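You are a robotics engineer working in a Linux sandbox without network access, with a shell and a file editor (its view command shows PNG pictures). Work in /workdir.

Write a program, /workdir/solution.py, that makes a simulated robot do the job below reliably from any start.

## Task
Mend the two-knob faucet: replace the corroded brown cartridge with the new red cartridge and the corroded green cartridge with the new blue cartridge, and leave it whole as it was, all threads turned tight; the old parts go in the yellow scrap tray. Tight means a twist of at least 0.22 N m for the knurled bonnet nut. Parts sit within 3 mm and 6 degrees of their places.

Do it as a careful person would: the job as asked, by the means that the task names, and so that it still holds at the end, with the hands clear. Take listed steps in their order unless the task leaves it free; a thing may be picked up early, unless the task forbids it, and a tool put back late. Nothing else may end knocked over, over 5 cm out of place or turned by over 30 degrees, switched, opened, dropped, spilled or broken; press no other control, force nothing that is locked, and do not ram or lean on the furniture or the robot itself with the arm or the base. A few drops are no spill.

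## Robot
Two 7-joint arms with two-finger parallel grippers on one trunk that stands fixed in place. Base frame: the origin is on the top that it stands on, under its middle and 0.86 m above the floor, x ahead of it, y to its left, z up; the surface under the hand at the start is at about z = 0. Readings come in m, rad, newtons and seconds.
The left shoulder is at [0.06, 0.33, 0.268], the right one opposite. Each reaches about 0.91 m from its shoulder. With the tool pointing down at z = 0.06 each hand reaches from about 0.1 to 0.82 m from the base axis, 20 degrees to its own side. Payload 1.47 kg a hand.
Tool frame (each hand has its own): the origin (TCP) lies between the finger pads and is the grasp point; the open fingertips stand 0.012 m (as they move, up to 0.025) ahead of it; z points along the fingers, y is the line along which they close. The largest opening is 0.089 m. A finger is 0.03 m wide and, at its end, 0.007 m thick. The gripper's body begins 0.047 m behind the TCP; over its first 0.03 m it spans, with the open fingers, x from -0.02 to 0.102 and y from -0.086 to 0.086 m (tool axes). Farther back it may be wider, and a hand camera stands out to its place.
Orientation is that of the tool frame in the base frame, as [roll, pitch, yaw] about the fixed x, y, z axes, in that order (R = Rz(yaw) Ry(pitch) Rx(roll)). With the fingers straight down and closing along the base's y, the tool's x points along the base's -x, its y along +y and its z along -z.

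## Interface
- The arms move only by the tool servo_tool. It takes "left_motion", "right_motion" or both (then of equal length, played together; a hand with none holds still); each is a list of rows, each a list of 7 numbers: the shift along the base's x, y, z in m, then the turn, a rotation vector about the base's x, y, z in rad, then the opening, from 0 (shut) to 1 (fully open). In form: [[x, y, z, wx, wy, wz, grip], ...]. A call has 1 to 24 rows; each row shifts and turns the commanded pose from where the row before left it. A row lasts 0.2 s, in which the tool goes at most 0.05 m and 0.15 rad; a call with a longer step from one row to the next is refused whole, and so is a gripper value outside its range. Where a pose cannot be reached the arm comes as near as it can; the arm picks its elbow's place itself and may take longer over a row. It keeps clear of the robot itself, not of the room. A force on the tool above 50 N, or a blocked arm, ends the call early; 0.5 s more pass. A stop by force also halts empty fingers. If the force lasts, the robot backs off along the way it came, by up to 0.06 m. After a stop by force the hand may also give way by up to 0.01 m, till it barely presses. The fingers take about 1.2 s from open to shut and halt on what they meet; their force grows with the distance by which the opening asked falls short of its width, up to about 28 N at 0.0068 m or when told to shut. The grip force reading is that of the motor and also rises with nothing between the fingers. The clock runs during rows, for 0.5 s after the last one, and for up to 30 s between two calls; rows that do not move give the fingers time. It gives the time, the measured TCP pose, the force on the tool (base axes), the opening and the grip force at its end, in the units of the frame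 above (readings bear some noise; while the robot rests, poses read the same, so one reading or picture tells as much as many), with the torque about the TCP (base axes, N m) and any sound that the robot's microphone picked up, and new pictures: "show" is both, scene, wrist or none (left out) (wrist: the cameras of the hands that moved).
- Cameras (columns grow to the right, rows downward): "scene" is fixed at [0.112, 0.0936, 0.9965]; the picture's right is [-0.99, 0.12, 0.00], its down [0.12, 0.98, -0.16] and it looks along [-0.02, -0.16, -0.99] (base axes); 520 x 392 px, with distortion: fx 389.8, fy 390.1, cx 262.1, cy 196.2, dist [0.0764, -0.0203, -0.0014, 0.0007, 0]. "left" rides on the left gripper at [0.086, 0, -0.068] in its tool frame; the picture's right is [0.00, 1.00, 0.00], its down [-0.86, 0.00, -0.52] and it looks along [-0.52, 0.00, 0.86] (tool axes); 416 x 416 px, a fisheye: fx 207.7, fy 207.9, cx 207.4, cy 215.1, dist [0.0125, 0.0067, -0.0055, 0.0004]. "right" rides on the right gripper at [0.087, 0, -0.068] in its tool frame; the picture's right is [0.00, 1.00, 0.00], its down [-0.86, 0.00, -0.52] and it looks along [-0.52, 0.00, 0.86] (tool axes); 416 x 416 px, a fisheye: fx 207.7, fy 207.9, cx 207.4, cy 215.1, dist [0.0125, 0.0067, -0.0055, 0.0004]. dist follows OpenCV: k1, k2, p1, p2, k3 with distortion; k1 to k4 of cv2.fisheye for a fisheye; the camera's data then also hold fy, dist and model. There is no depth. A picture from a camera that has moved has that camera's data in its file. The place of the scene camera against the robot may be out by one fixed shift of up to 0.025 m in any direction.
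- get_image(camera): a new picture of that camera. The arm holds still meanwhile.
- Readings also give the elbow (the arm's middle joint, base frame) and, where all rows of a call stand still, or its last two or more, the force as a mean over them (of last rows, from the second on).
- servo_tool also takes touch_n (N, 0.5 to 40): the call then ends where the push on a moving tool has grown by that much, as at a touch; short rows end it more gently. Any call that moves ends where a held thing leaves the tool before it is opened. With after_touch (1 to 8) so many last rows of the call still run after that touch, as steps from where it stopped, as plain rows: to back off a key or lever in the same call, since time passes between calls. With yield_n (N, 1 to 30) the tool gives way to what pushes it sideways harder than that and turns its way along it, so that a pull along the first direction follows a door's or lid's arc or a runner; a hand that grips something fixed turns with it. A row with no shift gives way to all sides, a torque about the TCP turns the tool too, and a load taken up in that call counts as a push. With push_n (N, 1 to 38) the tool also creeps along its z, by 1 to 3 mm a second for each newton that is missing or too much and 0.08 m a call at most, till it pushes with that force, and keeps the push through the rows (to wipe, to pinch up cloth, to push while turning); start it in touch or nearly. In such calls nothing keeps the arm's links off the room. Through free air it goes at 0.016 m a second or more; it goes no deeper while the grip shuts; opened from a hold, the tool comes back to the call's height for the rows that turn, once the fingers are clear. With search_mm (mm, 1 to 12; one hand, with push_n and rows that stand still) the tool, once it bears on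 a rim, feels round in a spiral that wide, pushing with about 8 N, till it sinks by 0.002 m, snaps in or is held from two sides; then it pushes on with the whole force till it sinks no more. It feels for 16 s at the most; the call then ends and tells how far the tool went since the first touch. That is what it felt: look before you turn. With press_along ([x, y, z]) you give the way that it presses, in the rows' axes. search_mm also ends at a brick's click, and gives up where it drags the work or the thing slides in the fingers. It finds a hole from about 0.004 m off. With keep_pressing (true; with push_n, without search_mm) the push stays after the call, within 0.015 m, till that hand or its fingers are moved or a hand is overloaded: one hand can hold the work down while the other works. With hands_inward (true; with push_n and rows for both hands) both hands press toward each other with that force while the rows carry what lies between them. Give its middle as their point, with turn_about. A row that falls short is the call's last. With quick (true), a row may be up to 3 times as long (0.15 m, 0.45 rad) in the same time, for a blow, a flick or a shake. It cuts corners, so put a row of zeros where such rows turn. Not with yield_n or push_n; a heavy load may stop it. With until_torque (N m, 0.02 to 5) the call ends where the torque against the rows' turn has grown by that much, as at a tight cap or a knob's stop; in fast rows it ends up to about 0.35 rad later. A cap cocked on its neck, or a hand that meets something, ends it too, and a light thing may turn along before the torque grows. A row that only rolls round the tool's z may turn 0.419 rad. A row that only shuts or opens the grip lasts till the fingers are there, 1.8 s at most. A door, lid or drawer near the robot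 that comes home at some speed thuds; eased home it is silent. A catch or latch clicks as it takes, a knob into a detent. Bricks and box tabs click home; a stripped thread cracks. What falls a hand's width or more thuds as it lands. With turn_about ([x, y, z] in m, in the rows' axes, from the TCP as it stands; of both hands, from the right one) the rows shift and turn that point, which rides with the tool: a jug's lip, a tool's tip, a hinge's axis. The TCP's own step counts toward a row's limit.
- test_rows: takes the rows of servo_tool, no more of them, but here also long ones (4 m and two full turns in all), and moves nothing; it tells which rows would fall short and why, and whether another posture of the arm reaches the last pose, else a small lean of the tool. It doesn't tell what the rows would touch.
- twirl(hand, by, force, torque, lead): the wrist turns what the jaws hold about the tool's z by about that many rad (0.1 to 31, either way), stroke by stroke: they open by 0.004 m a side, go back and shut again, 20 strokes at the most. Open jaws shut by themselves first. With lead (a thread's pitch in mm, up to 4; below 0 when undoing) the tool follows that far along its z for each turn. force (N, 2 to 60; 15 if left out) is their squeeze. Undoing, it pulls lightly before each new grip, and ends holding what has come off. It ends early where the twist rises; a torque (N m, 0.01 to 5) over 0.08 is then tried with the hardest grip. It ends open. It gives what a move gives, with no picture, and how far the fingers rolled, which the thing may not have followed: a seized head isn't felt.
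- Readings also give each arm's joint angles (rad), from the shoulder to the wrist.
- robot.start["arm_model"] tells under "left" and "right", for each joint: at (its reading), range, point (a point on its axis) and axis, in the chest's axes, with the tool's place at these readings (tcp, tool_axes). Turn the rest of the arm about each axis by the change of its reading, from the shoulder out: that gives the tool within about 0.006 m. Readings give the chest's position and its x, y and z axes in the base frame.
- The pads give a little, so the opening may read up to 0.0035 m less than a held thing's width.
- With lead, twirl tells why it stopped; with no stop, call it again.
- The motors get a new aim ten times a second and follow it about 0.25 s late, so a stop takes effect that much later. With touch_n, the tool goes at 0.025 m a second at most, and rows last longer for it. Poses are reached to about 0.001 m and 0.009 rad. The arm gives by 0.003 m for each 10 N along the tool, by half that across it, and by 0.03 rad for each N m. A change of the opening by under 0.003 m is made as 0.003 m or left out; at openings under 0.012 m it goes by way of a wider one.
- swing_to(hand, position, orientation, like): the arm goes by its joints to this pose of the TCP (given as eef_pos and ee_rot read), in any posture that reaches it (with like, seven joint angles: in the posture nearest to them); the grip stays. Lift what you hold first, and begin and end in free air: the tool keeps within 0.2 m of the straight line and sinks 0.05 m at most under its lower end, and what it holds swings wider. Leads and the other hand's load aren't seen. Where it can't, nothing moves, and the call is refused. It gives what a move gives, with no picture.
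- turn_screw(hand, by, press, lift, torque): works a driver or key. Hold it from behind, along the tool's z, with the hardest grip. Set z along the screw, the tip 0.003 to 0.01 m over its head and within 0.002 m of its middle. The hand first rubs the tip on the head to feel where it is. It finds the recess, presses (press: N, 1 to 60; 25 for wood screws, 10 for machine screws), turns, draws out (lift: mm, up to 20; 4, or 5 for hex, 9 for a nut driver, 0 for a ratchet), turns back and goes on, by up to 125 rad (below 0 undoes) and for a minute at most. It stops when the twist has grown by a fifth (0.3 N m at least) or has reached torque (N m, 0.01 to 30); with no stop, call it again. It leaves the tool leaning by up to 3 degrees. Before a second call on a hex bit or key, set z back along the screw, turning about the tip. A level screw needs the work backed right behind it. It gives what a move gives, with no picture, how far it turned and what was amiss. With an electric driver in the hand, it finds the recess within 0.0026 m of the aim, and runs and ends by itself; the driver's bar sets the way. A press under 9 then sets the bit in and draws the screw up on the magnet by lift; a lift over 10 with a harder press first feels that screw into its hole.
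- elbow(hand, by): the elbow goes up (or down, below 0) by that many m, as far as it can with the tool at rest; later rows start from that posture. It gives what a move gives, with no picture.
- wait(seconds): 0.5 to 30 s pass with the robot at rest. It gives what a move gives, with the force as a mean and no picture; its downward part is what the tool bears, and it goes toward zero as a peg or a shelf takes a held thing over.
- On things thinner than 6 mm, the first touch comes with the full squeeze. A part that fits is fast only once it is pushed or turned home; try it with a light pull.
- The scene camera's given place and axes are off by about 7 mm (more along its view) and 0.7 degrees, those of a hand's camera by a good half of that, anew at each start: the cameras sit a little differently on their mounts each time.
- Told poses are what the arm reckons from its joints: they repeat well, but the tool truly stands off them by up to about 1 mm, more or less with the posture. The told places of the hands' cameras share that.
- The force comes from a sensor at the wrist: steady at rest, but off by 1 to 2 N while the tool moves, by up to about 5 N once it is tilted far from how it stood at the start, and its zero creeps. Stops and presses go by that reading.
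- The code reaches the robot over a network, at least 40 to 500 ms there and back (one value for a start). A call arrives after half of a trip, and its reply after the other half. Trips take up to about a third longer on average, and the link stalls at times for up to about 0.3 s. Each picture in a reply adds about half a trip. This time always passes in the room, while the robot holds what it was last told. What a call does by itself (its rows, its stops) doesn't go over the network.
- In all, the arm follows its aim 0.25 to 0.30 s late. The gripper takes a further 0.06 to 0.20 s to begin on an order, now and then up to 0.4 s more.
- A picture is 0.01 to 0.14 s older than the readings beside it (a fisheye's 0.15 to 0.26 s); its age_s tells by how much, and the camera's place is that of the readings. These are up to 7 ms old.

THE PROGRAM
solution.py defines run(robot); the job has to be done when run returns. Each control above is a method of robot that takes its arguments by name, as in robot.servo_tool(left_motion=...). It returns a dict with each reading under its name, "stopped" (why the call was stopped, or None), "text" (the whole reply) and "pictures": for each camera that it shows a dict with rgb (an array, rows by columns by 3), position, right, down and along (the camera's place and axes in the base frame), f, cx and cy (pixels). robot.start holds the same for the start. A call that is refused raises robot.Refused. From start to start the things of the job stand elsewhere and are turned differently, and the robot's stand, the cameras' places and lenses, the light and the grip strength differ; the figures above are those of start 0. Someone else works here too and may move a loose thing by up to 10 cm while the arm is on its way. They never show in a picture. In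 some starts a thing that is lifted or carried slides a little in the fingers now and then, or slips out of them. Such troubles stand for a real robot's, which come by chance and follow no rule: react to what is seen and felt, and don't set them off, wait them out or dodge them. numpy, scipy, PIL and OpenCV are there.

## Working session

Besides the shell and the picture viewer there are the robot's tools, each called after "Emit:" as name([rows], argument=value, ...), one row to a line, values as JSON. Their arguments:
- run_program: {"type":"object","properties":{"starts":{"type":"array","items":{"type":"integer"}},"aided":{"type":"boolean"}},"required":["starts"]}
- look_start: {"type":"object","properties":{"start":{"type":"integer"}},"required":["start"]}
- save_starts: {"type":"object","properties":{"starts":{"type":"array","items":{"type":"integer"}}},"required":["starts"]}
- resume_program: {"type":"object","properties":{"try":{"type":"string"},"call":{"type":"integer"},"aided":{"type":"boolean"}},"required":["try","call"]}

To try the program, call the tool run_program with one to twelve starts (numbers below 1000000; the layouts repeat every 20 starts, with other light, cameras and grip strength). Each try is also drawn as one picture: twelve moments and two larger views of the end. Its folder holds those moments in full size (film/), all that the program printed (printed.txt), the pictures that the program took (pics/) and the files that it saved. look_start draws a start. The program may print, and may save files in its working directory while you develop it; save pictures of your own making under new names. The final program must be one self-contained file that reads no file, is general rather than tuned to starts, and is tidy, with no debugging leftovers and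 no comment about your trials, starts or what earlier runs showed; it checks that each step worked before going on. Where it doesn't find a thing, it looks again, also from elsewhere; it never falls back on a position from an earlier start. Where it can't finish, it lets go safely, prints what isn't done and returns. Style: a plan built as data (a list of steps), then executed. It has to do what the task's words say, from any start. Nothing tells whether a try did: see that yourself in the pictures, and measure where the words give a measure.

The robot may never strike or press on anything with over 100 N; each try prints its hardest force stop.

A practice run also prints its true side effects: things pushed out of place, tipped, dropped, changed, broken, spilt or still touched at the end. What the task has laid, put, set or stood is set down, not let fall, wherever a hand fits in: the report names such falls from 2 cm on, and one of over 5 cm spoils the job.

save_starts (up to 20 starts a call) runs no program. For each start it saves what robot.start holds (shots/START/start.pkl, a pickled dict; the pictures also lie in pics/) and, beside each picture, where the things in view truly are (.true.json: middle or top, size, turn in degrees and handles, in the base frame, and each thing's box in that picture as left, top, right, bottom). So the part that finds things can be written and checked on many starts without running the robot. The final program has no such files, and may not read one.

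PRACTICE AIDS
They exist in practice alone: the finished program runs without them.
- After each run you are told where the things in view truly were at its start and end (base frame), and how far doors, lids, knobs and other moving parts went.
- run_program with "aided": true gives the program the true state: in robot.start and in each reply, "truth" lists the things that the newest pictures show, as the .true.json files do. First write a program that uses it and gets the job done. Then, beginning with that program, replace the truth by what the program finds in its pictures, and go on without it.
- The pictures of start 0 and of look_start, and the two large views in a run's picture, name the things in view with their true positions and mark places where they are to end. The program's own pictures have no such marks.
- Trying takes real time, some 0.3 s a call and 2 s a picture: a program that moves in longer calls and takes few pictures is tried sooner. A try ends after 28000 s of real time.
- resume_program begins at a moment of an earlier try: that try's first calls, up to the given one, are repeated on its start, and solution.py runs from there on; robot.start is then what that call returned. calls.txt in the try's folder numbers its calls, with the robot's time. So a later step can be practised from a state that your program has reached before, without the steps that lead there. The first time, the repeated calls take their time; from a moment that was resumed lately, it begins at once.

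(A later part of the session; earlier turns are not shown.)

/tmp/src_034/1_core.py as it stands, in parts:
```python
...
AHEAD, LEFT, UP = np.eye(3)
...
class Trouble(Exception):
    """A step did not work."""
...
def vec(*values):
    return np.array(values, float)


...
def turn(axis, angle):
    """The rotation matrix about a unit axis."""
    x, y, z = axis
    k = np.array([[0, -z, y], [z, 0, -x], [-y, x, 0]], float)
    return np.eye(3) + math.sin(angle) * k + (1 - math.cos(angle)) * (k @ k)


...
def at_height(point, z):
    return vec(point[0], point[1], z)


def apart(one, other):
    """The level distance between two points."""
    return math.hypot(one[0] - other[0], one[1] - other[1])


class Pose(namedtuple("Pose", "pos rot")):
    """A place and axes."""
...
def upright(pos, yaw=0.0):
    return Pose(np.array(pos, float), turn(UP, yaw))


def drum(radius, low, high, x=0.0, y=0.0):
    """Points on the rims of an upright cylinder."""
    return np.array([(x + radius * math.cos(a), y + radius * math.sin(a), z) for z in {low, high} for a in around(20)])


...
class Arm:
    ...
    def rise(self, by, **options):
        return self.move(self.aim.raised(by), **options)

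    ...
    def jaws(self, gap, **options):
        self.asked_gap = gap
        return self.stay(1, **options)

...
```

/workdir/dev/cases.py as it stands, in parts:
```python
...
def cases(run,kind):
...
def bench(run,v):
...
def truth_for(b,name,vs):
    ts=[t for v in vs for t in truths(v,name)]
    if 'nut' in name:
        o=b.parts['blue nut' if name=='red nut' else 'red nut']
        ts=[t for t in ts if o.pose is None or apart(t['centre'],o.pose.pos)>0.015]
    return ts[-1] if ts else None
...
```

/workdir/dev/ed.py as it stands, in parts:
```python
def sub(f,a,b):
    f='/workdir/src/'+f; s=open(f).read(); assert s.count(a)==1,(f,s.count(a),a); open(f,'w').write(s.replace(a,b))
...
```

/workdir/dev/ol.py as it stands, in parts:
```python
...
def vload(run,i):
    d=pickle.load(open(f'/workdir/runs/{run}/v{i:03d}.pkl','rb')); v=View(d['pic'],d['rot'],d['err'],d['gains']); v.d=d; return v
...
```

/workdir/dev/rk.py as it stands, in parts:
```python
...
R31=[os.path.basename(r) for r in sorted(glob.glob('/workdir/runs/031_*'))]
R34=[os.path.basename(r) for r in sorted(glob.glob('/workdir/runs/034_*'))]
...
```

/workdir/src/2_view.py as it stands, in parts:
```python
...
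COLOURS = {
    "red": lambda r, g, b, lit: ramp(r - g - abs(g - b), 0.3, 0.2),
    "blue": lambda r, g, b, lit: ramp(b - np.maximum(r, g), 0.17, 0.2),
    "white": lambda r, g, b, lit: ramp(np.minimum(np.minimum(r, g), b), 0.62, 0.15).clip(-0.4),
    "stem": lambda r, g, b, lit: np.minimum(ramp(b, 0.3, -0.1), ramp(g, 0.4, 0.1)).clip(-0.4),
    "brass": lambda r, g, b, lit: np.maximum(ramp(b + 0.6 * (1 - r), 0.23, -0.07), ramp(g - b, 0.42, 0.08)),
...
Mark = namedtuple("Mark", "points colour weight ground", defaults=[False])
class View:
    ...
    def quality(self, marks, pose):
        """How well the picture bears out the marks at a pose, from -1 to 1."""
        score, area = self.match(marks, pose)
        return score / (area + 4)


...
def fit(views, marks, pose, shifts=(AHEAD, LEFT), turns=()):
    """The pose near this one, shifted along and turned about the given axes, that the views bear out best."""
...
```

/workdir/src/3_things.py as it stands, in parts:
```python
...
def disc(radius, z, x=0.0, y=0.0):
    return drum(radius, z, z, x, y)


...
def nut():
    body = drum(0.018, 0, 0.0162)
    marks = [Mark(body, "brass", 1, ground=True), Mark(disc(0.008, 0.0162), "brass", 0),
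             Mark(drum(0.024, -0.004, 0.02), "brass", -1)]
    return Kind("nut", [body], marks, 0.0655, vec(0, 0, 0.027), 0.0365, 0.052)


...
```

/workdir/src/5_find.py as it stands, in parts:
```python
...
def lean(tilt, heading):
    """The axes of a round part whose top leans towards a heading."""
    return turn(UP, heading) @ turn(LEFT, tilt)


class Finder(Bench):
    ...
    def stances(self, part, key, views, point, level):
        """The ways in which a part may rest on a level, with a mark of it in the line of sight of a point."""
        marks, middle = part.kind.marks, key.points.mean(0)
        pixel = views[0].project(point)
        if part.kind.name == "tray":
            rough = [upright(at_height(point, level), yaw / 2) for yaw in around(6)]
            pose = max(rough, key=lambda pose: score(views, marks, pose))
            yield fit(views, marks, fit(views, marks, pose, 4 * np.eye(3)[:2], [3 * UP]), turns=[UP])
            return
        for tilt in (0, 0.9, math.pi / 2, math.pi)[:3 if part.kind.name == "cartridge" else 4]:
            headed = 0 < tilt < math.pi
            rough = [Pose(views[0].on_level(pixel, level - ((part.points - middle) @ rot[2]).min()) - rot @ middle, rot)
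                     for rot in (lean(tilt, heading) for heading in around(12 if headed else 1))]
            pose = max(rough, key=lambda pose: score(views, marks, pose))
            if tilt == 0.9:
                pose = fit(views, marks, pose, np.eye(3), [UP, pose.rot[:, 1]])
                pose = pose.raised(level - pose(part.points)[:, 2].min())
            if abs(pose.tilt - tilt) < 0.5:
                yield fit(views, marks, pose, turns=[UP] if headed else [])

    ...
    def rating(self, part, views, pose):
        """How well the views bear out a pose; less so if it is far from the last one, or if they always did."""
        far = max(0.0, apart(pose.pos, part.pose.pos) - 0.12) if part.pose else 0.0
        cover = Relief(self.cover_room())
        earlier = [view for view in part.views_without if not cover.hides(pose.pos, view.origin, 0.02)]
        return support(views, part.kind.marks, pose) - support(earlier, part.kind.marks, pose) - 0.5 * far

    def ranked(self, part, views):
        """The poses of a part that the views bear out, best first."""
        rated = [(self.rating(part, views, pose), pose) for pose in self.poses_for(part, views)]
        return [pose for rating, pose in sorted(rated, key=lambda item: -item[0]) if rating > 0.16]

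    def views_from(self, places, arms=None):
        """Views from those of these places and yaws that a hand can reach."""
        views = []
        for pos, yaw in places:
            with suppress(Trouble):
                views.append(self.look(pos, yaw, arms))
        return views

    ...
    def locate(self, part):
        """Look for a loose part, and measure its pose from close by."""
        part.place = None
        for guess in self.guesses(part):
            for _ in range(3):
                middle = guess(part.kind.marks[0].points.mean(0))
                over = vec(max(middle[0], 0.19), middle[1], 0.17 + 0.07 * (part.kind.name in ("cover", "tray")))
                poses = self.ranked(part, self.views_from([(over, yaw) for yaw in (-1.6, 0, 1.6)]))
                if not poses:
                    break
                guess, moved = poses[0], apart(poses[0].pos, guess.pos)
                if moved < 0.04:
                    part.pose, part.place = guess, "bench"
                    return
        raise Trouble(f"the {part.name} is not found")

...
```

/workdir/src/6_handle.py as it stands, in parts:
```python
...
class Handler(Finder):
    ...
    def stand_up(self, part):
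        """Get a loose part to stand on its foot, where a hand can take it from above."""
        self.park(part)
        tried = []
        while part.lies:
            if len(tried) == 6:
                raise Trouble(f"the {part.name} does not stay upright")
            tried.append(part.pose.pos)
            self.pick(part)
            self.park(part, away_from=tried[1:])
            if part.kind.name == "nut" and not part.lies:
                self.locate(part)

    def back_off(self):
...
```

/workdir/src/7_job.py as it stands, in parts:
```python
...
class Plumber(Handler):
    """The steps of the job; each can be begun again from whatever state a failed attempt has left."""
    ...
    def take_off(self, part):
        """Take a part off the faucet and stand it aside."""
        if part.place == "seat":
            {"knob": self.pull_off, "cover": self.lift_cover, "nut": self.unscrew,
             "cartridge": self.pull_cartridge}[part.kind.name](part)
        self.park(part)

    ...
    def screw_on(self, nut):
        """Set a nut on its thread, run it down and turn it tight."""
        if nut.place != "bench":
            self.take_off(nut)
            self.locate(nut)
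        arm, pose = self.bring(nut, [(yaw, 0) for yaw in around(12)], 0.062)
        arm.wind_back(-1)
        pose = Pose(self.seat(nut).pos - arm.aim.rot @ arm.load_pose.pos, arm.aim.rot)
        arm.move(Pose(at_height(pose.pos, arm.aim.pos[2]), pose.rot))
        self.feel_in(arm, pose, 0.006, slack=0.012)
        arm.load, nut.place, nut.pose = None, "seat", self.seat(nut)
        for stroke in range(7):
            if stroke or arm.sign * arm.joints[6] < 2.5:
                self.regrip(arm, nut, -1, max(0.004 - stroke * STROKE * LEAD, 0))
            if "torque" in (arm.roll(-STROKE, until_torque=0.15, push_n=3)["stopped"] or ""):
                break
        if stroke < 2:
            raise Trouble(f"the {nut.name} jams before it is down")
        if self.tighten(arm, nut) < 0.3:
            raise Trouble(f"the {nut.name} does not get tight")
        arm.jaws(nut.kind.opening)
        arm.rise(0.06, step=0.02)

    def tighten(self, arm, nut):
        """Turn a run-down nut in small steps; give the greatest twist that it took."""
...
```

View /workdir/dev/m.png

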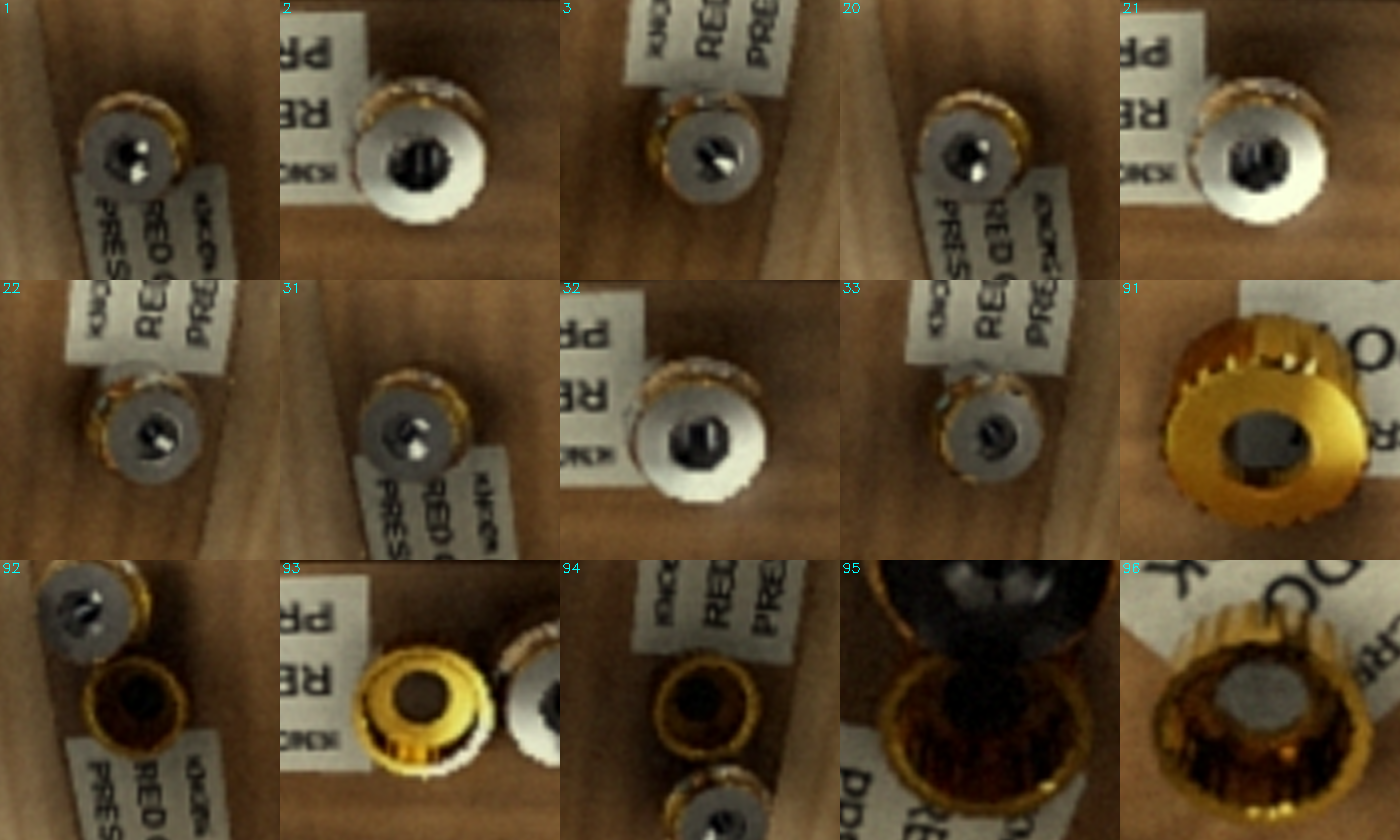

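```bash
cd /workdir && cat > /tmp/b.py <<'E'
exec(open('/workdir/dev/rk.py').read())
COLOURS['void']=lambda r,g,b,lit: -COLOURS['brass'](r,g,b,lit)
def nutcases(runs):
    out=[]
    for run in runs:
        seen={}
        for name,ids in cases(run,'ranked'):
            if 'nut' not in name or len(ids) not in (2,3): continue
            vs=[vload(run,i) for i in ids]; b=bench(run,vs[-1]); t=truth_for(b,name,vs)
            if not t or t['centre'][2]>0.04 or np.mean([apart(v.d['pos'],t['centre']) for v in vs])>0.13: continue
            k=(name,tuple(np.round(t['centre'],2))); seen[k]=seen.get(k,0)+1
            if seen[k]<=2 and t['tilt'] in (0,180): out.append((run,vs,t))
    return out
C=nutcases(R31+R34+['035_start63'])
# single close views as well
S=[]
for run in R31[:6]+R34+['035_start63']:
    for name,ids in cases(run,'confirm'):
        if 'nut' in name:
            v=vload(run,ids[0]); b=bench(run,v); t=truth_for(b,name,[v])
            if t and t['centre'][2]<0.04 and t['tilt'] in (0,180): S.append((run,[v],t))
body=drum(0.018,0,0.0162); border=Mark(drum(0.024,-0.004,0.02),'brass',-1)
variants={'now':[Mark(body,'brass',1,True),Mark(disc(0.008,0.0162),'brass',0),border],
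 'void1':[Mark(body,'brass',1,True),Mark(disc(0.007,0.0162),'void',1),border],
 'void2':[Mark(body,'brass',1,True),Mark(disc(0.007,0.0162),'void',2),border],
 'face':[Mark(body,'brass',0.7,True),Mark(disc(0.007,0.0162),'void',2),Mark(disc(0.017,0.0161),'brass',1.3),border]}
for run,vs,t in C+S:
    c=np.array(t['centre']); row=[]
    for k,m in variants.items():
        q=[]
        for tilt in (0,math.pi):
            p=Pose(c,lean(tilt,0))@upright((0,0,-0.0085)); p=fit(vs,m,p)
            q.append(np.mean([v.quality(m,p) for v in vs]))
        row.append('%s %.2f/%.2f'%(k,*q))
    print(run[-2:],len(vs),t['tilt'],' | '.join(row))
E
python3 /tmp/b.py
```

```text
51 3 0 now 0.46/0.47 | void1 0.38/0.40 | void2 0.33/0.36 | face 0.34/0.39
51 3 0 now 0.74/0.67 | void1 0.63/0.54 | void2 0.56/0.44 | face 0.59/0.63
50 3 0 now 0.59/0.50 | void1 0.55/0.45 | void2 0.54/0.42 | face 0.60/0.44
50 3 0 now 0.74/0.68 | void1 0.62/0.56 | void2 0.55/0.46 | face 0.59/0.66
50 3 180 now 0.54/0.60 | void1 0.51/0.60 | void2 0.50/0.63 | face 0.51/0.36
50 3 180 now 0.33/0.43 | void1 0.31/0.46 | void2 0.31/0.51 | face 0.33/0.24
63 3 180 now 0.27/0.28 | void1 0.24/0.26 | void2 0.23/0.25 | face 0.27/0.23
42 1 0 now 0.67/0.57 | void1 0.57/0.45 | void2 0.51/0.36 | face 0.54/0.55
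42 1 0 now 0.75/0.65 | void1 0.64/0.52 | void2 0.57/0.42 | face 0.61/0.63
42 1 0 now 0.77/0.65 | void1 0.66/0.51 | void2 0.59/0.39 | face 0.61/0.67
42 1 0 now 0.83/0.72 | void1 0.71/0.56 | void2 0.63/0.44 | face 0.64/0.72
43 1 0 now 0.82/0.71 | void1 0.70/0.56 | void2 0.63/0.43 | face 0.65/0.70
43 1 0 now 0.85/0.74 | void1 0.73/0.58 | void2 0.65/0.45 | face 0.67/0.74
43 1 0 now 0.84/0.73 | void1 0.72/0.57 | void2 0.64/0.45 | face 0.66/0.72
43 1 0 now 0.75/0.64 | void1 0.64/0.49 | void2 0.57/0.37 | face 0.59/0.65
44 1 0 now 0.75/0.64 | void1 0.65/0.50 | void2 0.58/0.38 | face 0.61/0.65
44 1 0 now 0.75/0.64 | void1 0.64/0.51 | void2 0.57/0.40 | face 0.60/0.64
44 1 0 now 0.83/0.70 | void1 0.71/0.56 | void2 0.63/0.45 | face 0.67/0.70
44 1 0 now 0.81/0.65 | void1 0.73/0.53 | void2 0.70/0.45 | face 0.73/0.60
45 1 0 now 0.30/0.37 | void1 0.33/0.39 | void2 0.37/0.45 | face 0.34/0.05
45 1 0 now 0.81/0.67 | void1 0.69/0.54 | void2 0.62/0.43 | face 0.67/0.67
45 1 0 now 0.34/0.40 | void1 0.38/0.42 | void2 0.42/0.47 | face 0.40/0.07
45 1 0 now 0.81/0.71 | void1 0.70/0.56 | void2 0.62/0.44 | face 0.66/0.70
46 1 0 now 0.49/0.44 | void1 0.51/0.43 | void2 0.54/0.44 | face 0.52/0.21
46 1 0 now 0.87/0.74 | void1 0.75/0.58 | void2 0.67/0.45 | face 0.70/0.75
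46 1 0 now 0.83/0.75 | void1 0.71/0.62 | void2 0.63/0.51 | face 0.66/0.70
46 1 0 now 0.22/0.47 | void1 0.10/0.47 | void2 -0.00/0.49 | face -0.01/0.22
47 1 0 now 0.75/0.63 | void1 0.64/0.50 | void2 0.57/0.38 | face 0.59/0.64
47 1 0 now 0.74/0.62 | void1 0.64/0.48 | void2 0.57/0.37 | face 0.60/0.63
47 1 180 now 0.20/0.33 | void1 0.09/0.28 | void2 -0.01/0.26 | face 0.01/0.29
47 1 180 now 0.34/0.37 | void1 0.29/0.38 | void2 0.27/0.40 | face 0.26/0.28
50 1 0 now 0.82/0.68 | void1 0.74/0.57 | void2 0.70/0.48 | face 0.74/0.63
50 1 0 now 0.06/0.27 | void1 -0.04/0.29 | void2 -0.10/0.32 | face -0.06/0.08
50 1 0 now 0.30/0.37 | void1 0.21/0.33 | void2 0.14/0.32 | face 0.12/0.29
50 1 0 now 0.50/0.45 | void1 0.45/0.35 | void2 0.40/0.27 | face 0.43/0.41
50 1 0 now 0.55/0.42 | void1 0.54/0.34 | void2 0.55/0.28 | face 0.56/0.36
50 1 0 now 0.80/0.67 | void1 0.68/0.53 | void2 0.61/0.42 | face 0.66/0.68
50 1 0 now 0.56/0.54 | void1 0.47/0.46 | void2 0.42/0.40 | face 0.41/0.43
50 1 0 now 0.53/0.54 | void1 0.45/0.47 | void2 0.40/0.43 | face 0.38/0.41
62 1 0 now 0.83/0.71 | void1 0.71/0.56 | void2 0.64/0.43 | face 0.66/0.71
62 1 0 now 0.81/0.70 | void1 0.70/0.55 | void2 0.62/0.43 | face 0.65/0.69
63 1 0 now 0.83/0.71 | void1 0.71/0.56 | void2 0.64/0.44 | face 0.66/0.70
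63 1 0 now 0.84/0.67 | void1 0.79/0.56 | void2 0.78/0.48 | face 0.80/0.59
63 1 180 now 0.15/0.15 | void1 0.13/0.13 | void2 0.12/0.12 | face 0.12/0.10
63 1 180 now 0.19/0.37 | void1 0.13/0.40 | void2 0.10/0.46 | face 0.10/0.14
```

```bash
cd /workdir && cat > /tmp/e6.py <<'E'
exec(open('/workdir/dev/ed.py').read())
sub('5_find','''        for tilt in (0, 0.9, math.pi / 2, math.pi)[:3 if part.kind.name == "cartridge" else 4]:''','''        for tilt in (0, 0.9, math.pi / 2, math.pi)[:4 if part.kind.name == "knob" else 3]:''')
sub('5_find','''                poses = self.ranked(part, self.views_from([(over, yaw) for yaw in (-1.6, 0, 1.6)]))
                if not poses:
                    break
                guess, moved = poses[0], apart(poses[0].pos, guess.pos)
                if moved < 0.04:
                    part.pose, part.place = guess, "bench"
                    return
''','''                views = self.views_from([(over, yaw) for yaw in (-1.6, 0, 1.6)])
                poses = self.ranked(part, views)
                pose = poses[0] if poses else fit(views, part.kind.marks, guess)
                if not poses and self.rating(part, views, pose) < 0.3:
                    break
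                guess, moved = pose, apart(pose.pos, guess.pos)
                if moved < 0.04:
                    part.pose, part.place = guess, "bench"
                    return
''')
sub('6_handle','''            if part.kind.name == "nut" and not part.lies:
                self.locate(part)
''','')
sub('7_job','''        """Set a nut on its thread, run it down and turn it tight."""
        if nut.place != "bench":
            self.take_off(nut)
            self.locate(nut)
''','''        """Set a nut on its thread, run it down and turn it tight.

        A nut on its head looks much like an upright one, so one that takes no thread is turned over.
        """
        self.take_off(nut)
''')
sub('7_job','''        if self.tighten(arm, nut) < 0.3:
            raise Trouble(f"the {nut.name} does not get tight")
        arm.jaws(nut.kind.opening)
        arm.rise(0.06, step=0.02)
''','''        twist = self.tighten(arm, nut)
        arm.jaws(nut.kind.opening)
        arm.rise(0.06, step=0.02)
        if twist < 0.1:
            self.take_off(nut)
            nut.pose = nut.pose @ Pose(nut.height * UP, turn(AHEAD, math.pi))
        if twist < 0.3:
            raise Trouble(f"the {nut.name} does not get tight")
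''')
E
cat dev/ed.py; python3 /tmp/e6.py; cat > /tmp/c.py <<'E'
exec(open('/workdir/dev/rk.py').read())
run='035_start63'
for ids in ((1,2,3),(31,32,33)):
    vs=[vload(run,i) for i in ids]; b=bench(run,vs[-1]); p=b.parts['red knob']
    pose=fit(vs,p.kind.marks,Pose(vec(0.233,0.279,0.044),lean(math.pi,0))); print(b.rating(p,vs,pose),pose.pos)
E
python3 /tmp/c.py; grep ===== runs/035_start63/log.txt
```

```text
def sub(f,a,b):
    f='/workdir/src/'+f; s=open(f).read(); assert s.count(a)==1,(f,s.count(a),a); open(f,'w').write(s.replace(a,b))
def between(f,a,b,new):
    f='/workdir/src/'+f; s=open(f).read(); assert s.count(a)==1,(f,s.count(a),a); i=s.index(a); j=s.index(b,i+1) if b else len(s); open(f,'w').write(s[:i]+new+s[j:])
0.3843905973502976 [0.2337 0.2812 0.044 ]
0.3611543585960779 [0.2336 0.2811 0.044 ]
===== ('flip', 'red knob') calls 310 t 457.3 real 04:07:43
===== ('regain', 'red knob') calls 438 t 672.1 real 04:12:07
===== ('withdraw',) calls 783 t 1255.7 real 04:23:15
===== ('take_off', 'red nut') calls 785 t 1265.2 real 04:23:23
===== ('flip', 'red nut') calls 844 t 1360.2 real 04:26:01
===== ('regain', 'red nut') calls 897 t 1454.2 real 04:27:56Traceback (most recent call last):
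  File "/tmp/e6.py", line 2, in <module>
    sub('5_find','''        for tilt in (0, 0.9, math.pi / 2, math.pi)[:3 if part.kind.name == "cartridge" else 4]:''','''        for tilt in (0, 0.9, math.pi / 2, math.pi)[:4 if part.kind.name == "knob" else 3]:''')
    ~~~^^^^^^^^^^^^^^^^^^^^^^^^^^^^^^^^^^^^^^^^^^^^^^^^^^^^^^^^^^^^^^^^^^^^^^^^^^^^^^^^^^^^^^^^^^^^^^^^^^^^^^^^^^^^^^^^^^^^^^^^^^^^^^^^^^^^^^^^^^^^^^^^^^^^^^^^^^^^^^^^^^^^^^^^^^^^^^^^^^^^^^^^^^^^^^^^^^^^^^^^^^^^^^^^^
  File "<string>", line 2, in sub
FileNotFoundError: [Errno 2] No such file or directory: '/workdir/src/5_find'
```

```bash
cd /workdir && sed -i "s/'5_find'/'5_find.py'/; s/'6_handle'/'6_handle.py'/; s/'7_job'/'7_job.py'/" /tmp/e6.py && python3 /tmp/e6.py && cat >> dev/drop.py <<'E'
def blind(self, part):
    """believe that it is upright"""
    if part.lies: part.pose = upright(at_height(part.pose.pos, part.pose(part.points)[:, 2].min()))
Plumber.blind = blind
E
dev/build.sh "$(cat dev/drop.py)" "RESUME='/workdir/runs/034_start63/state06.pkl'" "STEPS=[('flip','red knob'),('regain','red knob'),('take_off','red nut'),('flip','red nut'),('blind','red nut'),('screw_on','red nut')]"
```

```text
1794 solution.py
```

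Emit:
resume_program(try="034_start63", call=310, aided=true)

```text
start 63: the program ran to its end; ended at 1552 s after 667 calls; force stops 1, the hardest at 105 N; side effects: fc nut hot is still touched; picture: runs/036_start63/film.png
truly, at the start (base frame, m): new red cartridge middle [0.378, -0.005, 0.042], turned 17.0 degrees; new blue cartridge middle [0.183, 0.038, 0.03], turned 153.0 degrees; chrome spout cover middle [0.301, 0.12, 0.096], turned -90.0 degrees; red faucet knob middle [0.335, 0.171, 0.106], turned -90.0 degrees; blue faucet knob middle [0.335, 0.069, 0.106], turned -90.0 degrees; scrap top [0.345, 0.328, 0.016], turned -90.0 degrees; nail lamp timer key middle [0.498, 0.538, 0.086], slid to -0.0 (shut 0.0, open 0.003); yellow scrap tray middle [0.345, 0.328, 0.023], turned -90.0 degrees; charger switch middle [0.515, 0.34, 0.027], turned to -0.0 degrees (shut 0.0, open 50.0); brush washer key middle [0.46, -0.02, 0.038], slid to -0.0 (shut 0.0, open 0.003); nail lamp middle [0.483, 0.51, 0.042], turned -90.0 degrees; gel nail swatch middle [0.272, 0.46, 0.004], turned 0.0 degrees; brush washer middle [0.513, -0.04, 0.073], turned -90.0 degrees; faucet body middle [0.335, 0.12, 0.045], turned -90.0 degrees; battery charger middle [0.543, 0.3, 0.024], turned -90.0 degrees; rechargeable battery middle [0.536, 0.104, 0.058], turned 0.0 degrees
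truly, at the end (base frame, m): new red cartridge middle [0.379, -0.005, 0.042], turned 17.0 degrees; new blue cartridge middle [0.183, 0.038, 0.03], turned 153.0 degrees; chrome spout cover middle [0.102, -0.099, 0.052], turned -90.0 degrees; knurled bonnet nut middle [0.246, 0.017, 0.164], turned 47.0 degrees; knurled bonnet nut middle [0.336, 0.07, 0.075], turned -90.0 degrees; red faucet knob middle [0.245, 0.047, 0.032], turned 122.0 degrees; blue faucet knob middle [0.329, -0.081, 0.028], turned -90.0 degrees; corroded brown cartridge middle [0.336, 0.171, 0.082], turned -90.0 degrees; corroded green cartridge middle [0.336, 0.07, 0.082], turned -90.0 degrees; scrap top [0.346, 0.328, 0.016], turned -90.0 degrees; faucet body middle [0.336, 0.121, 0.045], turned -90.0 degrees; faucet repair board middle [0.296, 0.12, 0.02], turned -90.0 degrees; brush washer key middle [0.46, -0.02, 0.038], slid to -0.0 (shut 0.0, open 0.003); shaker start key middle [0.46, 0.165, 0.035], slid to -0.0 (shut 0.0, open 0.003); brush washer middle [0.513, -0.04, 0.073], turned -90.0 degrees; shaker cradle middle [0.505, 0.148, 0.049], turned to -0.0 degrees (shut 0.0, open 8.0)
truly, parts that move: nail lamp timer key slides from 0 (shut) to 3 (open) mm: -0 at the start, -0 to -0 on the way, -0 at the end; charger switch turns from 0 (shut) to 50 (open) degrees: -0 at the start, -0 to -0 on the way, -0 at the end; brush washer key slides from 0 (shut) to 3 (open) mm: -0 at the start, -0 to -0 on the way, -0 at the end; shaker start key slides from 0 (shut) to 3 (open) mm: -0 at the start, -0 to -0 on the way, -0 at the end; shaker cradle turns from 0 (shut) to 8 (open) degrees: -0 at the start, -0 to -0 on the way, -0 at the end; flosser switch turns from 0 (shut) to 50 (open) degrees: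 -0 at the start, -0 to -0 on the way, -0 at the end
flip red knob: the red knob is not found
regain red knob: the red knob is not found
regain red knob: no hand finds a way there
regain red knob: the jaws did not close on the red knob
FAILED ('regain', 'red knob')
take_off red nut: the left hand did not get through: out of reach
take_off red nut: the left hand did not get through: stopped in row 4 (left hand): the force on the tool passed its limit at 105 N (the readings are from after the stop); the commanded pose is now the measured one
take_off red nut: the left hand did not get through: out of reach
FAILED ('take_off', 'red nut')
```

```bash
cd /workdir && W=260 dev/L 036_start63 "('regain', 'red knob')" | grep -v "^ *view\|elbow 1" | awk '/> locate/{inloc=1} /< locate|TROUBLE/{inloc=0} !(inloc && /#/)' | head -170; grep -n "ranked \[" runs/036_start63/log.txt | head -5
```

```text
===== ('regain', 'red knob') calls 437 t 666.7 real 04:36:21
> stand_up red knob
  > park red knob
    > locate red knob
         test: left hand FS: row 10 (row 10: BODY; short by 0.004 m and 0.192 rad; another posture of the arm reaches the last pose)
         test: left hand FS: row 13 (row 13: BODY; short by 0.001 m and 0.07 rad; another posture of the arm reaches the last pose)
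         test: left hand FS: row 14 (row 14: BODY; short by 0.062 m and 0.0 rad; another posture of the arm reaches the last pose)
         test: left hand FS: row 14 (row 14: BODY; short by 0.027 m and 0.14 rad; another posture of the arm reaches the last pose)
       noway left [0.2326 0.2802 0.17 ] wrist [0.2326 0.2802 0.42 ] x [-1. 0. 0.]
      > ranked red knob 
      < ranked []
      > ranked red knob 
      < ranked [('0.38', '[0.233 0.28 0.028] tilt 180 ERR [0.5 -0.5 -0.] tt 180 ty 178.0')]
         test: left hand FS: row 10 (row 10: BODY; short by 0.004 m and 0.209 rad; another posture of the arm reaches the last pose)
         test: left hand FS: row 13 (row 13: BODY; short by 0.001 m and 0.07 rad; another posture of the arm reaches the last pose)
         test: left hand FS: row 14 (row 14: BODY; short by 0.067 m and 0.0 rad; another posture of the arm reaches the last pose)
         test: left hand FS: row 14 (row 14: BODY; short by 0.028 m and 0.14 rad; another posture of the arm reaches the last pose)
       noway left [0.2325 0.2795 0.17 ] wrist [0.2325 0.2795 0.42 ] x [-1. 0. 0.]
      > ranked red knob 
      < ranked [('0.43', '[0.227 0.075 0.037] tilt 63 ERR [ -5.2 -205.1 9.3] tt 180 ty 178.0')]
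      > ranked red knob 
      < ranked []
      > ranked red knob 
      < ranked []
       TROUBLE the red knob is not found
     TROUBLE the red knob is not found
   TROUBLE the red knob is not found
> back_off 
> stand_up red knob
  > park red knob
    > locate red knob
         test: left hand FS: row 10 (row 10: BODY; short by 0.004 m and 0.209 rad; another posture of the arm reaches the last pose)
         test: left hand FS: row 13 (row 13: BODY; short by 0.001 m and 0.07 rad; another posture of the arm reaches the last pose)
         test: left hand FS: row 14 (row 14: BODY; short by 0.067 m and 0.0 rad; another posture of the arm reaches the last pose)
         test: left hand FS: row 14 (row 14: BODY; short by 0.027 m and 0.14 rad; another posture of the arm reaches the last pose)
       noway left [0.2326 0.2802 0.17 ] wrist [0.2326 0.2802 0.42 ] x [-1. 0. 0.]
      > ranked red knob 
      < ranked []
      > ranked red knob 
      < ranked [('0.37', '[0.233 0.279 0.028] tilt 180 ERR [0.5 -1.2 -0.] tt 180 ty 178.0')]
         test: left hand FS: row 10 (row 10: BODY; short by 0.004 m and 0.209 rad; another posture of the arm reaches the last pose)
         test: left hand FS: row 13 (row 13: BODY; short by 0.002 m and 0.14 rad; another posture of the arm reaches the last pose)
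         test: left hand FS: row 14 (row 14: BODY; short by 0.059 m and 0.0 rad; another posture of the arm reaches the last pose)
         test: left hand FS: row 14 (row 14: BODY; short by 0.028 m and 0.14 rad; another posture of the arm reaches the last pose)
       noway left [0.2325 0.2788 0.17 ] wrist [0.2325 0.2788 0.42 ] x [-1. 0. 0.]
         test: left hand FS: row 10 (row 10: BODY; short by 0.003 m and 0.209 rad; another posture of the arm reaches the last pose)
         test: left hand FS: row 13 (row 13: BODY; short by 0.002 m and 0.14 rad; another posture of the arm reaches the last pose)
         test: left hand FS: row 14 (row 14: BODY; short by 0.048 m and 0.0 rad; another posture of the arm reaches the last pose)
         test: left hand FS: row 10 (row 10: BODY; short by 0.0 m and 0.052 rad; another posture of the arm reaches the last pose)
       noway left [0.2325 0.2788 0.23 ] wrist [0.2325 0.2788 0.48 ] x [-1. 0. 0.]
      > ranked red knob 
      < ranked []
    < locate [0.231 0.281 0.028] tilt 180 ERR [-0.5 0.7 -0.] tt 180 ty 178.0
  > pick red knob
    > take_up red knob 
       #660 l t1022 1 [0.3142 0.2746 0.231] j7 -0.40 F [0.1, 0.0, -0.5] Tz 0.02 g 0.056 
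       #663 l t1028 15 [0.2397 0.276 0.0918] j7 0.29 F [0.1, -0.1, -0.7] Tz 0.03 g 0.056 
      > confirm left red knob
      < confirm (True, 'q 0.28', '[0.229 0.28 0.028] tilt 180 ERR [-3.1 -0. -0.] tt 180 ty 178.0')
      > lower_around left red knob 
         #666 l t1030 1 [0.2376 0.2754 0.0919] j7 0.30 F [0.2, -0.2, -0.7] Tz 0.02 g 0.056 
         #667 l t1031 1 [0.2365 0.2789 0.0908] j7 0.30 F [0.4, -0.3, -0.9] Tz 0.02 g 0.056 
         #668 l t1032 1 [0.2367 0.2796 0.091] j7 0.29 F [0.0, -0.4, -0.6] Tz 0.01 g 0.056 
         #669 l t1034 1 {'touch_n': 5} [0.2358 0.28 0.0458] j7 0.20 F [0.3, 0.0, -0.8] Tz 0.04 g 0.056 
         #670 l t1035 1 [0.2362 0.2799 0.046] j7 0.21 F [0.3, -0.2, -0.4] Tz 0.02 g 0.056 
       #671 l t1038 1 [0.2362 0.2799 0.046] j7 0.21 F [0.2, -0.1, -0.1] Tz 0.02 g 0.0391 
       #672 l t1039 2 [0.2366 0.2798 0.0659] j7 0.26 F [0.3, -0.5, -1.2] Tz -0.01 g 0.0391 
  > park red knob
     #674 l t1044 19 [0.2418 0.0435 0.065] j7 2.65 F [0.1, 0.5, -0.7] Tz 0.01 g 0.0391 
    > set_down left 
       #675 l t1046 3 {'touch_n': 2.5} [0.2417 0.0434 0.0372] j7 2.61 F [-0.4, -0.2, 0.7] Tz 0.02 g 0.0391 TOUCH 
       #676 l t1047 1 [0.2417 0.0435 0.0371] j7 2.61 F [0.2, 0.1, -0.2] Tz 0.03 g 0.0564 
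       #677 l t1048 3 [0.2417 0.0439 0.0824] j7 2.60 F [0.1, 0.2, 0.1] Tz 0.01 g 0.0564 
    > confirm left red knob
    < confirm (True, 'q 0.60', '[0.241 0.071 0.033] tilt 90 ERR [-1.3 8.7 -0.5] tt 90 ty 0.0')
  > pick red knob
    > take_up red knob 
       #681 l t1056 24 [0.2577 0.4766 0.2668] j7 -0.30 F [0.1, -0.3, -0.4] Tz 0.03 g 0.0564 
       #682 l t1058 6 [0.2612 0.5699 0.3003] j7 -1.27 F [0.1, 0.0, -0.6] Tz 0.03 g 0.0564 
       #683 r t1059 1 [0.2557 -0.5683 0.2983] j7 -1.89 F [-0.7, -0.7, -0.1] Tz -0.01 g 0.056 
       #686 r t1065 19 [0.2353 0.085 0.0867] j7 -0.48 F [-0.9, -0.4, -0.9] Tz 0.05 g 0.056 
      > confirm right red knob
      < confirm (False, 'q -0.33', '[0.241 0.071 0.033] tilt 90 ERR [-46.3 70.7 4.5] tt 180 ty -54.0')
      > locate red knob
        > ranked red knob 
        < ranked [('0.28', '[0.288 0.001 0.028] tilt 180 ERR [1.4 1.2 0.] tt 180 ty -54.0')]
        > ranked red knob 
        < ranked [('0.53', '[0.287 0.001 0.028] tilt 180 ERR [0.1 0.7 0.] tt 180 ty -54.0')]
      < locate [0.287 0.001 0.028] tilt 180 ERR [0.1 0.7 0.] tt 180 ty -54.0
       #719 l t1122 8 [0.2843 -0.0061 0.0908] j7 -0.80 F [-0.2, 0.2, -0.3] Tz 0.0 g 0.0564 
      > confirm left red knob
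      < confirm (False, 'q 0.03', '[0.287 0.001 0.028] tilt 180 ERR [0.1 0.7 0.] tt 180 ty -54.0')
      > locate red knob
        > ranked red knob 
        < ranked [('0.53', '[0.287 0.001 0.028] tilt 180 ERR [0. 0.6 0.] tt 180 ty -54.0'), ('0.30', '[0.328 -0.081 0.032] tilt 90 ERR [41.3 -81.2 4.5] ttilt 180 tyaw -54.0')]
      < locate [0.287 0.001 0.028] tilt 180 ERR [0. 0.6 0.] tt 180 ty -54.0
       #738 l t1156 8 [0.2828 -0.007 0.0904] j7 -0.74 F [-0.1, 0.0, -0.1] Tz 0.01 g 0.0564 
      > confirm left red knob
      < confirm (False, 'q 0.04', '[0.287 0.001 0.028] tilt 180 ERR [0. 0.6 0.] tt 180 ty -54.0')
      > lower_around left red knob 
         #741 l t1159 1 [0.2828 -0.0069 0.0901] j7 -0.74 F [0.0, 0.0, -0.2] Tz 0.02 g 0.0564 
         #742 l t1160 1 [0.283 -0.0059 0.0911] j7 -0.74 F [0.0, 0.3, -0.2] Tz 0.0 g 0.0564 
         #743 l t1161 1 [0.2843 -0.0061 0.0899] j7 -0.73 F [-0.1, 0.2, -0.2] Tz 0.0 g 0.0564 
         #744 l t1163 1 {'touch_n': 5} [0.2839 -0.0058 0.0457] j7 -0.72 F [-0.1, -0.1, -0.2] Tz 0.01 g 0.0564 
         #745 l t1164 1 [0.2831 -0.0056 0.0458] j7 -0.73 F [-0.3, 0.0, -0.2] Tz -0.01 g 0.0564 
       #746 l t1166 1 [0.2831 -0.0058 0.0458] j7 -0.73 F [-0.2, 0.3, -0.1] Tz 0.02 g 0.0401 
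       #747 l t1167 2 [0.2832 -0.005 0.0649] j7 -0.73 F [-0.1, 0.2, -0.9] Tz 0.0 g 0.0401 
  > park red knob
     TROUBLE no hand finds a way there
   TROUBLE no hand finds a way there
> back_off 
   #748 l t1169 6 [0.2833 -0.0051 0.1802] j7 -0.76 F [-0.2, 0.1, -1.1] Tz 0.0 g 0.0401 
> stand_up red knob
  > park red knob
     #750 l t1175 24 [0.2483 0.0363 0.0842] j7 1.98 F [0.0, 0.2, -0.6] Tz 0.01 g 0.0401 
     #751 l t1177 5 [0.2428 0.0431 0.0638] j7 2.42 F [-0.1, 0.4, -0.6] Tz 0.0 g 0.0401 
    > set_down left 
       #752 l t1179 3 {'touch_n': 2.5} [0.2427 0.0438 0.0384] j7 2.43 F [-0.1, 0.3, -0.9] Tz -0.01 g 0.0391 TOUCH 
       #753 l t1180 1 [0.2426 0.0437 0.0384] j7 2.43 F [0.0, 0.3, -0.4] Tz 0.01 g 0.0557 
       #754 l t1182 3 [0.243 0.0436 0.0841] j7 2.41 F [-0.2, 0.4, -0.1] Tz -0.01 g 0.0557 
    > confirm left red knob
    < confirm (False, 'q 0.21', '[0.243 0.062 0.033] tilt 90 ERR [6.7 0.6 0.5] tt 87 ty -179.0')
    > locate red knob
      > ranked red knob 
      < ranked []
      > ranked red knob 
      < ranked [('0.51', '[0.215 0.103 0.033] tilt 90 ERR [-20.6 41.8 0.5] tt 87 ty -179.0')]
      > ranked red knob 
      < ranked []
      > ranked red knob 
      < ranked [('0.57', '[0.242 0.1 0.032] tilt 90 ERR [6.3 39.3 0.5] tt 87 ty -179.0')]
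      > ranked red knob 
      < ranked []
    < locate [0.24 0.103 0.032] tilt 90 ERR [4.1 42.1 0.5] tt 87 ty -179.0
  > pick red knob
    > take_up red knob 
       #877 l t1383 15 [0.2615 0.566 0.2991] j7 -1.98 F [0.2, -0.1, -0.4] Tz 0.03 g 0.0557 
       #878 r t1384 1 [0.2555 -0.5686 0.2966] j7 -1.68 F [-0.2, -0.5, 0.1] Tz 0.0 g 0.056 
       #881 r t1391 24 [0.2377 0.0361 0.1074] j7 1.44 F [-0.5, -1.6, -0.3] Tz -0.06 g 0.056 
       #882 r t1393 3 [0.2354 0.0895 0.0847] j7 1.50 F [0.1, -1.5, -0.4] Tz -0.02 g 0.056 
      > confirm right red knob
      < confirm (False, 'q -0.23', '[0.24 0.103 0.032] tilt 90 ERR [4.1 42.1 0.5] tt 87 ty -179.0')
      > locate red knob
        > ranked red knob 
        < ranked []
      < locate [0.24 0.103 0.032] tilt 90 ERR [3.8 41.5 0.5] tt 87 ty -179.0
       #903 l t1428 15 [0.2617 0.5663 0.2994] j7 -1.99 F [0.6, 0.0, -0.6] Tz 0.04 g 0.0557 
       #906 r t1436 24 [0.2421 0.0338 0.1106] j7 1.33 F [0.0, -1.5, 0.1] Tz -0.01 g 0.056 
       #907 r t1437 3 [0.2404 0.0861 0.0877] j7 1.31 F [0.3, -1.5, 0.1] Tz 0.0 g 0.056 
      > confirm right red knob
      < confirm (False, 'q -0.23', '[0.24 0.103 0.032] tilt 90 ERR [3.8 41.5 0.5] tt 87 ty -179.0')
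      > lower_around right red knob 
         #910 r t1439 1 [0.2407 0.0865 0.0879] j7 1.32 F [0.0, -1.2, -0.6] Tz -0.01 g 0.056 
         #911 r t1440 1 [0.2407 0.0865 0.089] j7 1.31 F [0.2, -1.4, -0.3] Tz 0.0 g 0.056 
         #912 r t1441 1 [0.2398 0.0869 0.0882] j7 1.31 F [-0.5, -1.4, -0.2] Tz -0.06 g 0.056 
         #913 r t1444 1 {'touch_n': 5} [0.2393 0.0871 0.0436] j7 1.39 F [-0.5, -1.8, 0.0] Tz -0.06 g 0.056 
       #914 r t1446 1 [0.2395 0.0873 0.0432] j7 1.38 F [-0.2, -0.1, 1.0] Tz -0.03 g 0.0 
       TROUBLE the jaws did not close on the red knob
     TROUBLE the jaws did not close on the red knob
   TROUBLE the jaws did not close on the red knob
> back_off 
   #915 r t1447 7 [0.2398 0.0869 0.0828] j7 1.34 F [-0.4, -1.5, -0.5] Tz -0.06 g 0.0 the held thing left the tool 
===== ('withdraw',) calls 915 t 1446.7 real 04:51:28
> withdraw 
   #918 r t1455 24 [0.2581 -0.4952 0.2813] j7 -0.92 F [-0.2, -0.6, -0.7] Tz -0.01 g 0.0887 
   #919 r t1456 4 [0.2602 -0.5709 0.3007] j7 -1.43 F [-0.4, -0.7, -0.5] Tz -0.02 g 0.0887 
===== ('take_off', 'red nut') calls 919 t 1456.4 real 04:51:37
> take_off red nut
  > sight_faucet 
     #922 l t1462 13 [0.3569 0.1755 0.1891] j7 -2.77 F [0.2, 0.1, -0.4] Tz 0.04 g 0.0883 
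50:  < ranked []
73:  < ranked []
98:  < ranked []
121:      < ranked []
146:      < ranked [('0.38', '[0.233 0.28  0.028] tilt 180 ERR [ 0.5 -0.5 -0. ] ttilt 180 tyaw 178.0')]
```

View /workdir/runs/036_start63/film.png

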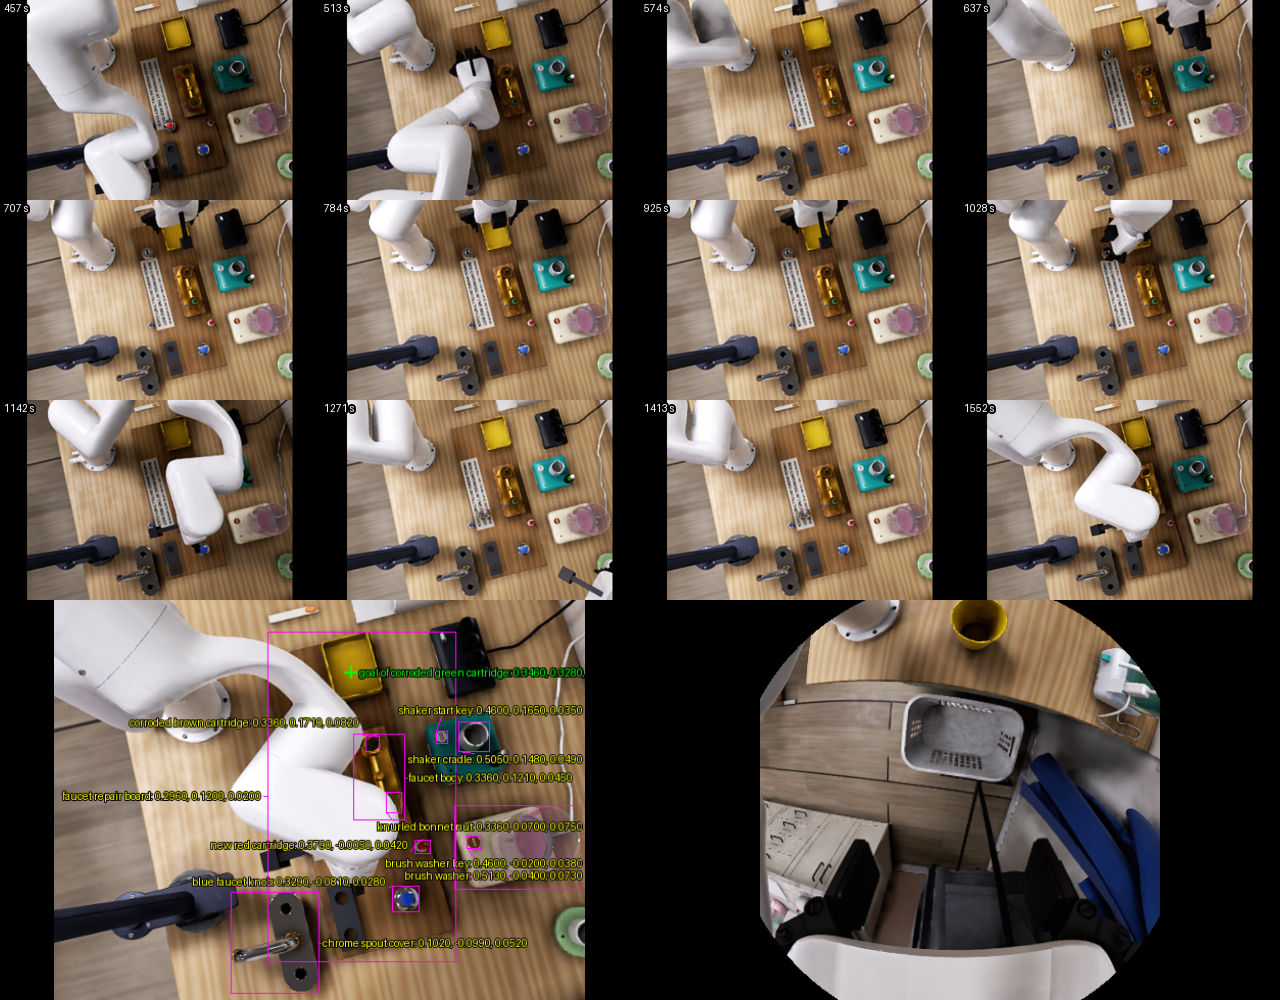

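```bash
cd /workdir && W=260 dev/L 036_start63 "('take_off', 'red nut')" | grep -v "^ *view" | tail -42
```

```text
     #950 l t1498 1 [0.3366 0.1715 0.0925] j7 -2.23 F [-0.6, 1.6, -0.3] Tz 0.05 g 0.0355 
   #951 l t1502 13 [0.3372 0.1703 0.0941] j7 2.43 F [-0.7, -1.8, -1.3] Tz 0.04 g 0.0355 
   #952 l t1502 1 [0.337 0.1703 0.0941] j7 2.44 F [2.0, -4.1, -9.2] Tz 0.06 g 0.0355 
  > regrip left red nut 
     #953 l t1504 1 [0.337 0.1703 0.094] j7 2.44 F [0.2, 0.0, -0.6] Tz 0.04 g 0.0521 
     #954 l t1505 1 [0.3371 0.1703 0.094] j7 2.44 F [0.2, -0.2, -0.5] Tz 0.04 g 0.0521 
     #955 l t1508 13 [0.3373 0.1708 0.0925] j7 -2.18 F [0.4, 0.1, -0.7] Tz 0.04 g 0.0521 
     #956 l t1509 1 [0.3371 0.1707 0.0942] j7 -2.17 F [0.2, 0.0, -0.7] Tz 0.04 g 0.0521 
     #957 l t1510 1 [0.3371 0.1708 0.094] j7 -2.17 F [0.3, 0.1, -0.6] Tz 0.04 g 0.0521 
     #958 l t1512 1 [0.3367 0.1712 0.0939] j7 -2.17 F [-1.0, 1.7, -0.4] Tz 0.05 g 0.0369 
   #959 l t1515 13 [0.3359 0.1714 0.0951] j7 2.49 F [-4.6, 1.7, 0.8] Tz 0.0 g 0.0359 
   #960 l t1516 1 [0.336 0.1713 0.0954] j7 2.50 F [-1.4, -0.2, -8.1] Tz 0.07 g 0.0359 
  > regrip left red nut 
     #961 l t1519 1 [0.336 0.1714 0.0951] j7 2.50 F [0.3, -0.2, -0.6] Tz 0.04 g 0.0521 
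     #962 l t1520 1 [0.3368 0.171 0.0939] j7 2.50 F [0.1, 0.2, -0.6] Tz 0.05 g 0.0521 
     #963 l t1523 13 [0.3371 0.171 0.0949] j7 -2.16 F [0.9, 0.1, -0.5] Tz 0.04 g 0.0521 
     #964 l t1525 1 [0.3368 0.1714 0.0944] j7 -2.16 F [0.5, -0.4, -0.3] Tz 0.05 g 0.0372 
   #965 l t1528 13 [0.3368 0.1709 0.0954] j7 2.50 F [0.1, -0.6, -1.2] Tz 0.04 g 0.0372 
   #966 l t1529 1 [0.337 0.171 0.0983] j7 2.50 F [0.3, 0.2, -1.1] Tz 0.04 g 0.0372 
   #967 l t1531 5 [0.3372 0.1714 0.1489] j7 2.52 F [0.5, -0.1, -1.1] Tz 0.04 g 0.0372 
  > park red nut
     #969 l t1537 24 [0.2864 0.0908 0.1169] j7 0.07 F [0.6, 0.2, -1.0] Tz 0.05 g 0.0372 
     #970 l t1542 21 [0.2507 0.0151 0.0773] j7 -2.12 F [7.9, 1.9, 24.1] Tz -0.14 g 0.0372 
     TROUBLE the left hand did not get through: out of reach
   TROUBLE the left hand did not get through: out of reach
> back_off 
   #971 l t1544 6 [0.2505 0.0157 0.1791] j7 -2.27 F [0.5, 0.1, -1.1] Tz 0.04 g 0.0372 
> take_off red nut
  > park red nut
     #973 l t1546 4 [0.243 0.0197 0.0763] j7 -2.15 F [0.3, -0.3, 0.2] Tz 0.04 g 0.0372 the force on the tool passed its limit at 105 N (the readings are from after the stop) 
     TROUBLE the left hand did not get through: the force on the tool passed its limit at 105 N (the readings are from after the stop); the commanded pose is now the measured one
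   TROUBLE the left hand did not get through: the force on the tool passed its limit at 105 N (the readings are from after the stop); the commanded pose is now the measured one
> back_off 
   #974 l t1548 6 [0.2432 0.02 0.1793] j7 -2.26 F [0.4, 0.1, -1.4] Tz 0.04 g 0.0372 
> take_off red nut
  > park red nut
     #976 l t1550 4 [0.2457 0.0158 0.0758] j7 -2.14 F [-0.5, 3.1, 26.0] Tz 0.03 g 0.0372 
     TROUBLE the left hand did not get through: out of reach
   TROUBLE the left hand did not get through: out of reach
> back_off 
   #977 l t1552 6 [0.246 0.0164 0.1794] j7 -2.26 F [0.3, 0.1, -1.6] Tz 0.04 g 0.0372 
END 04:54:23
```

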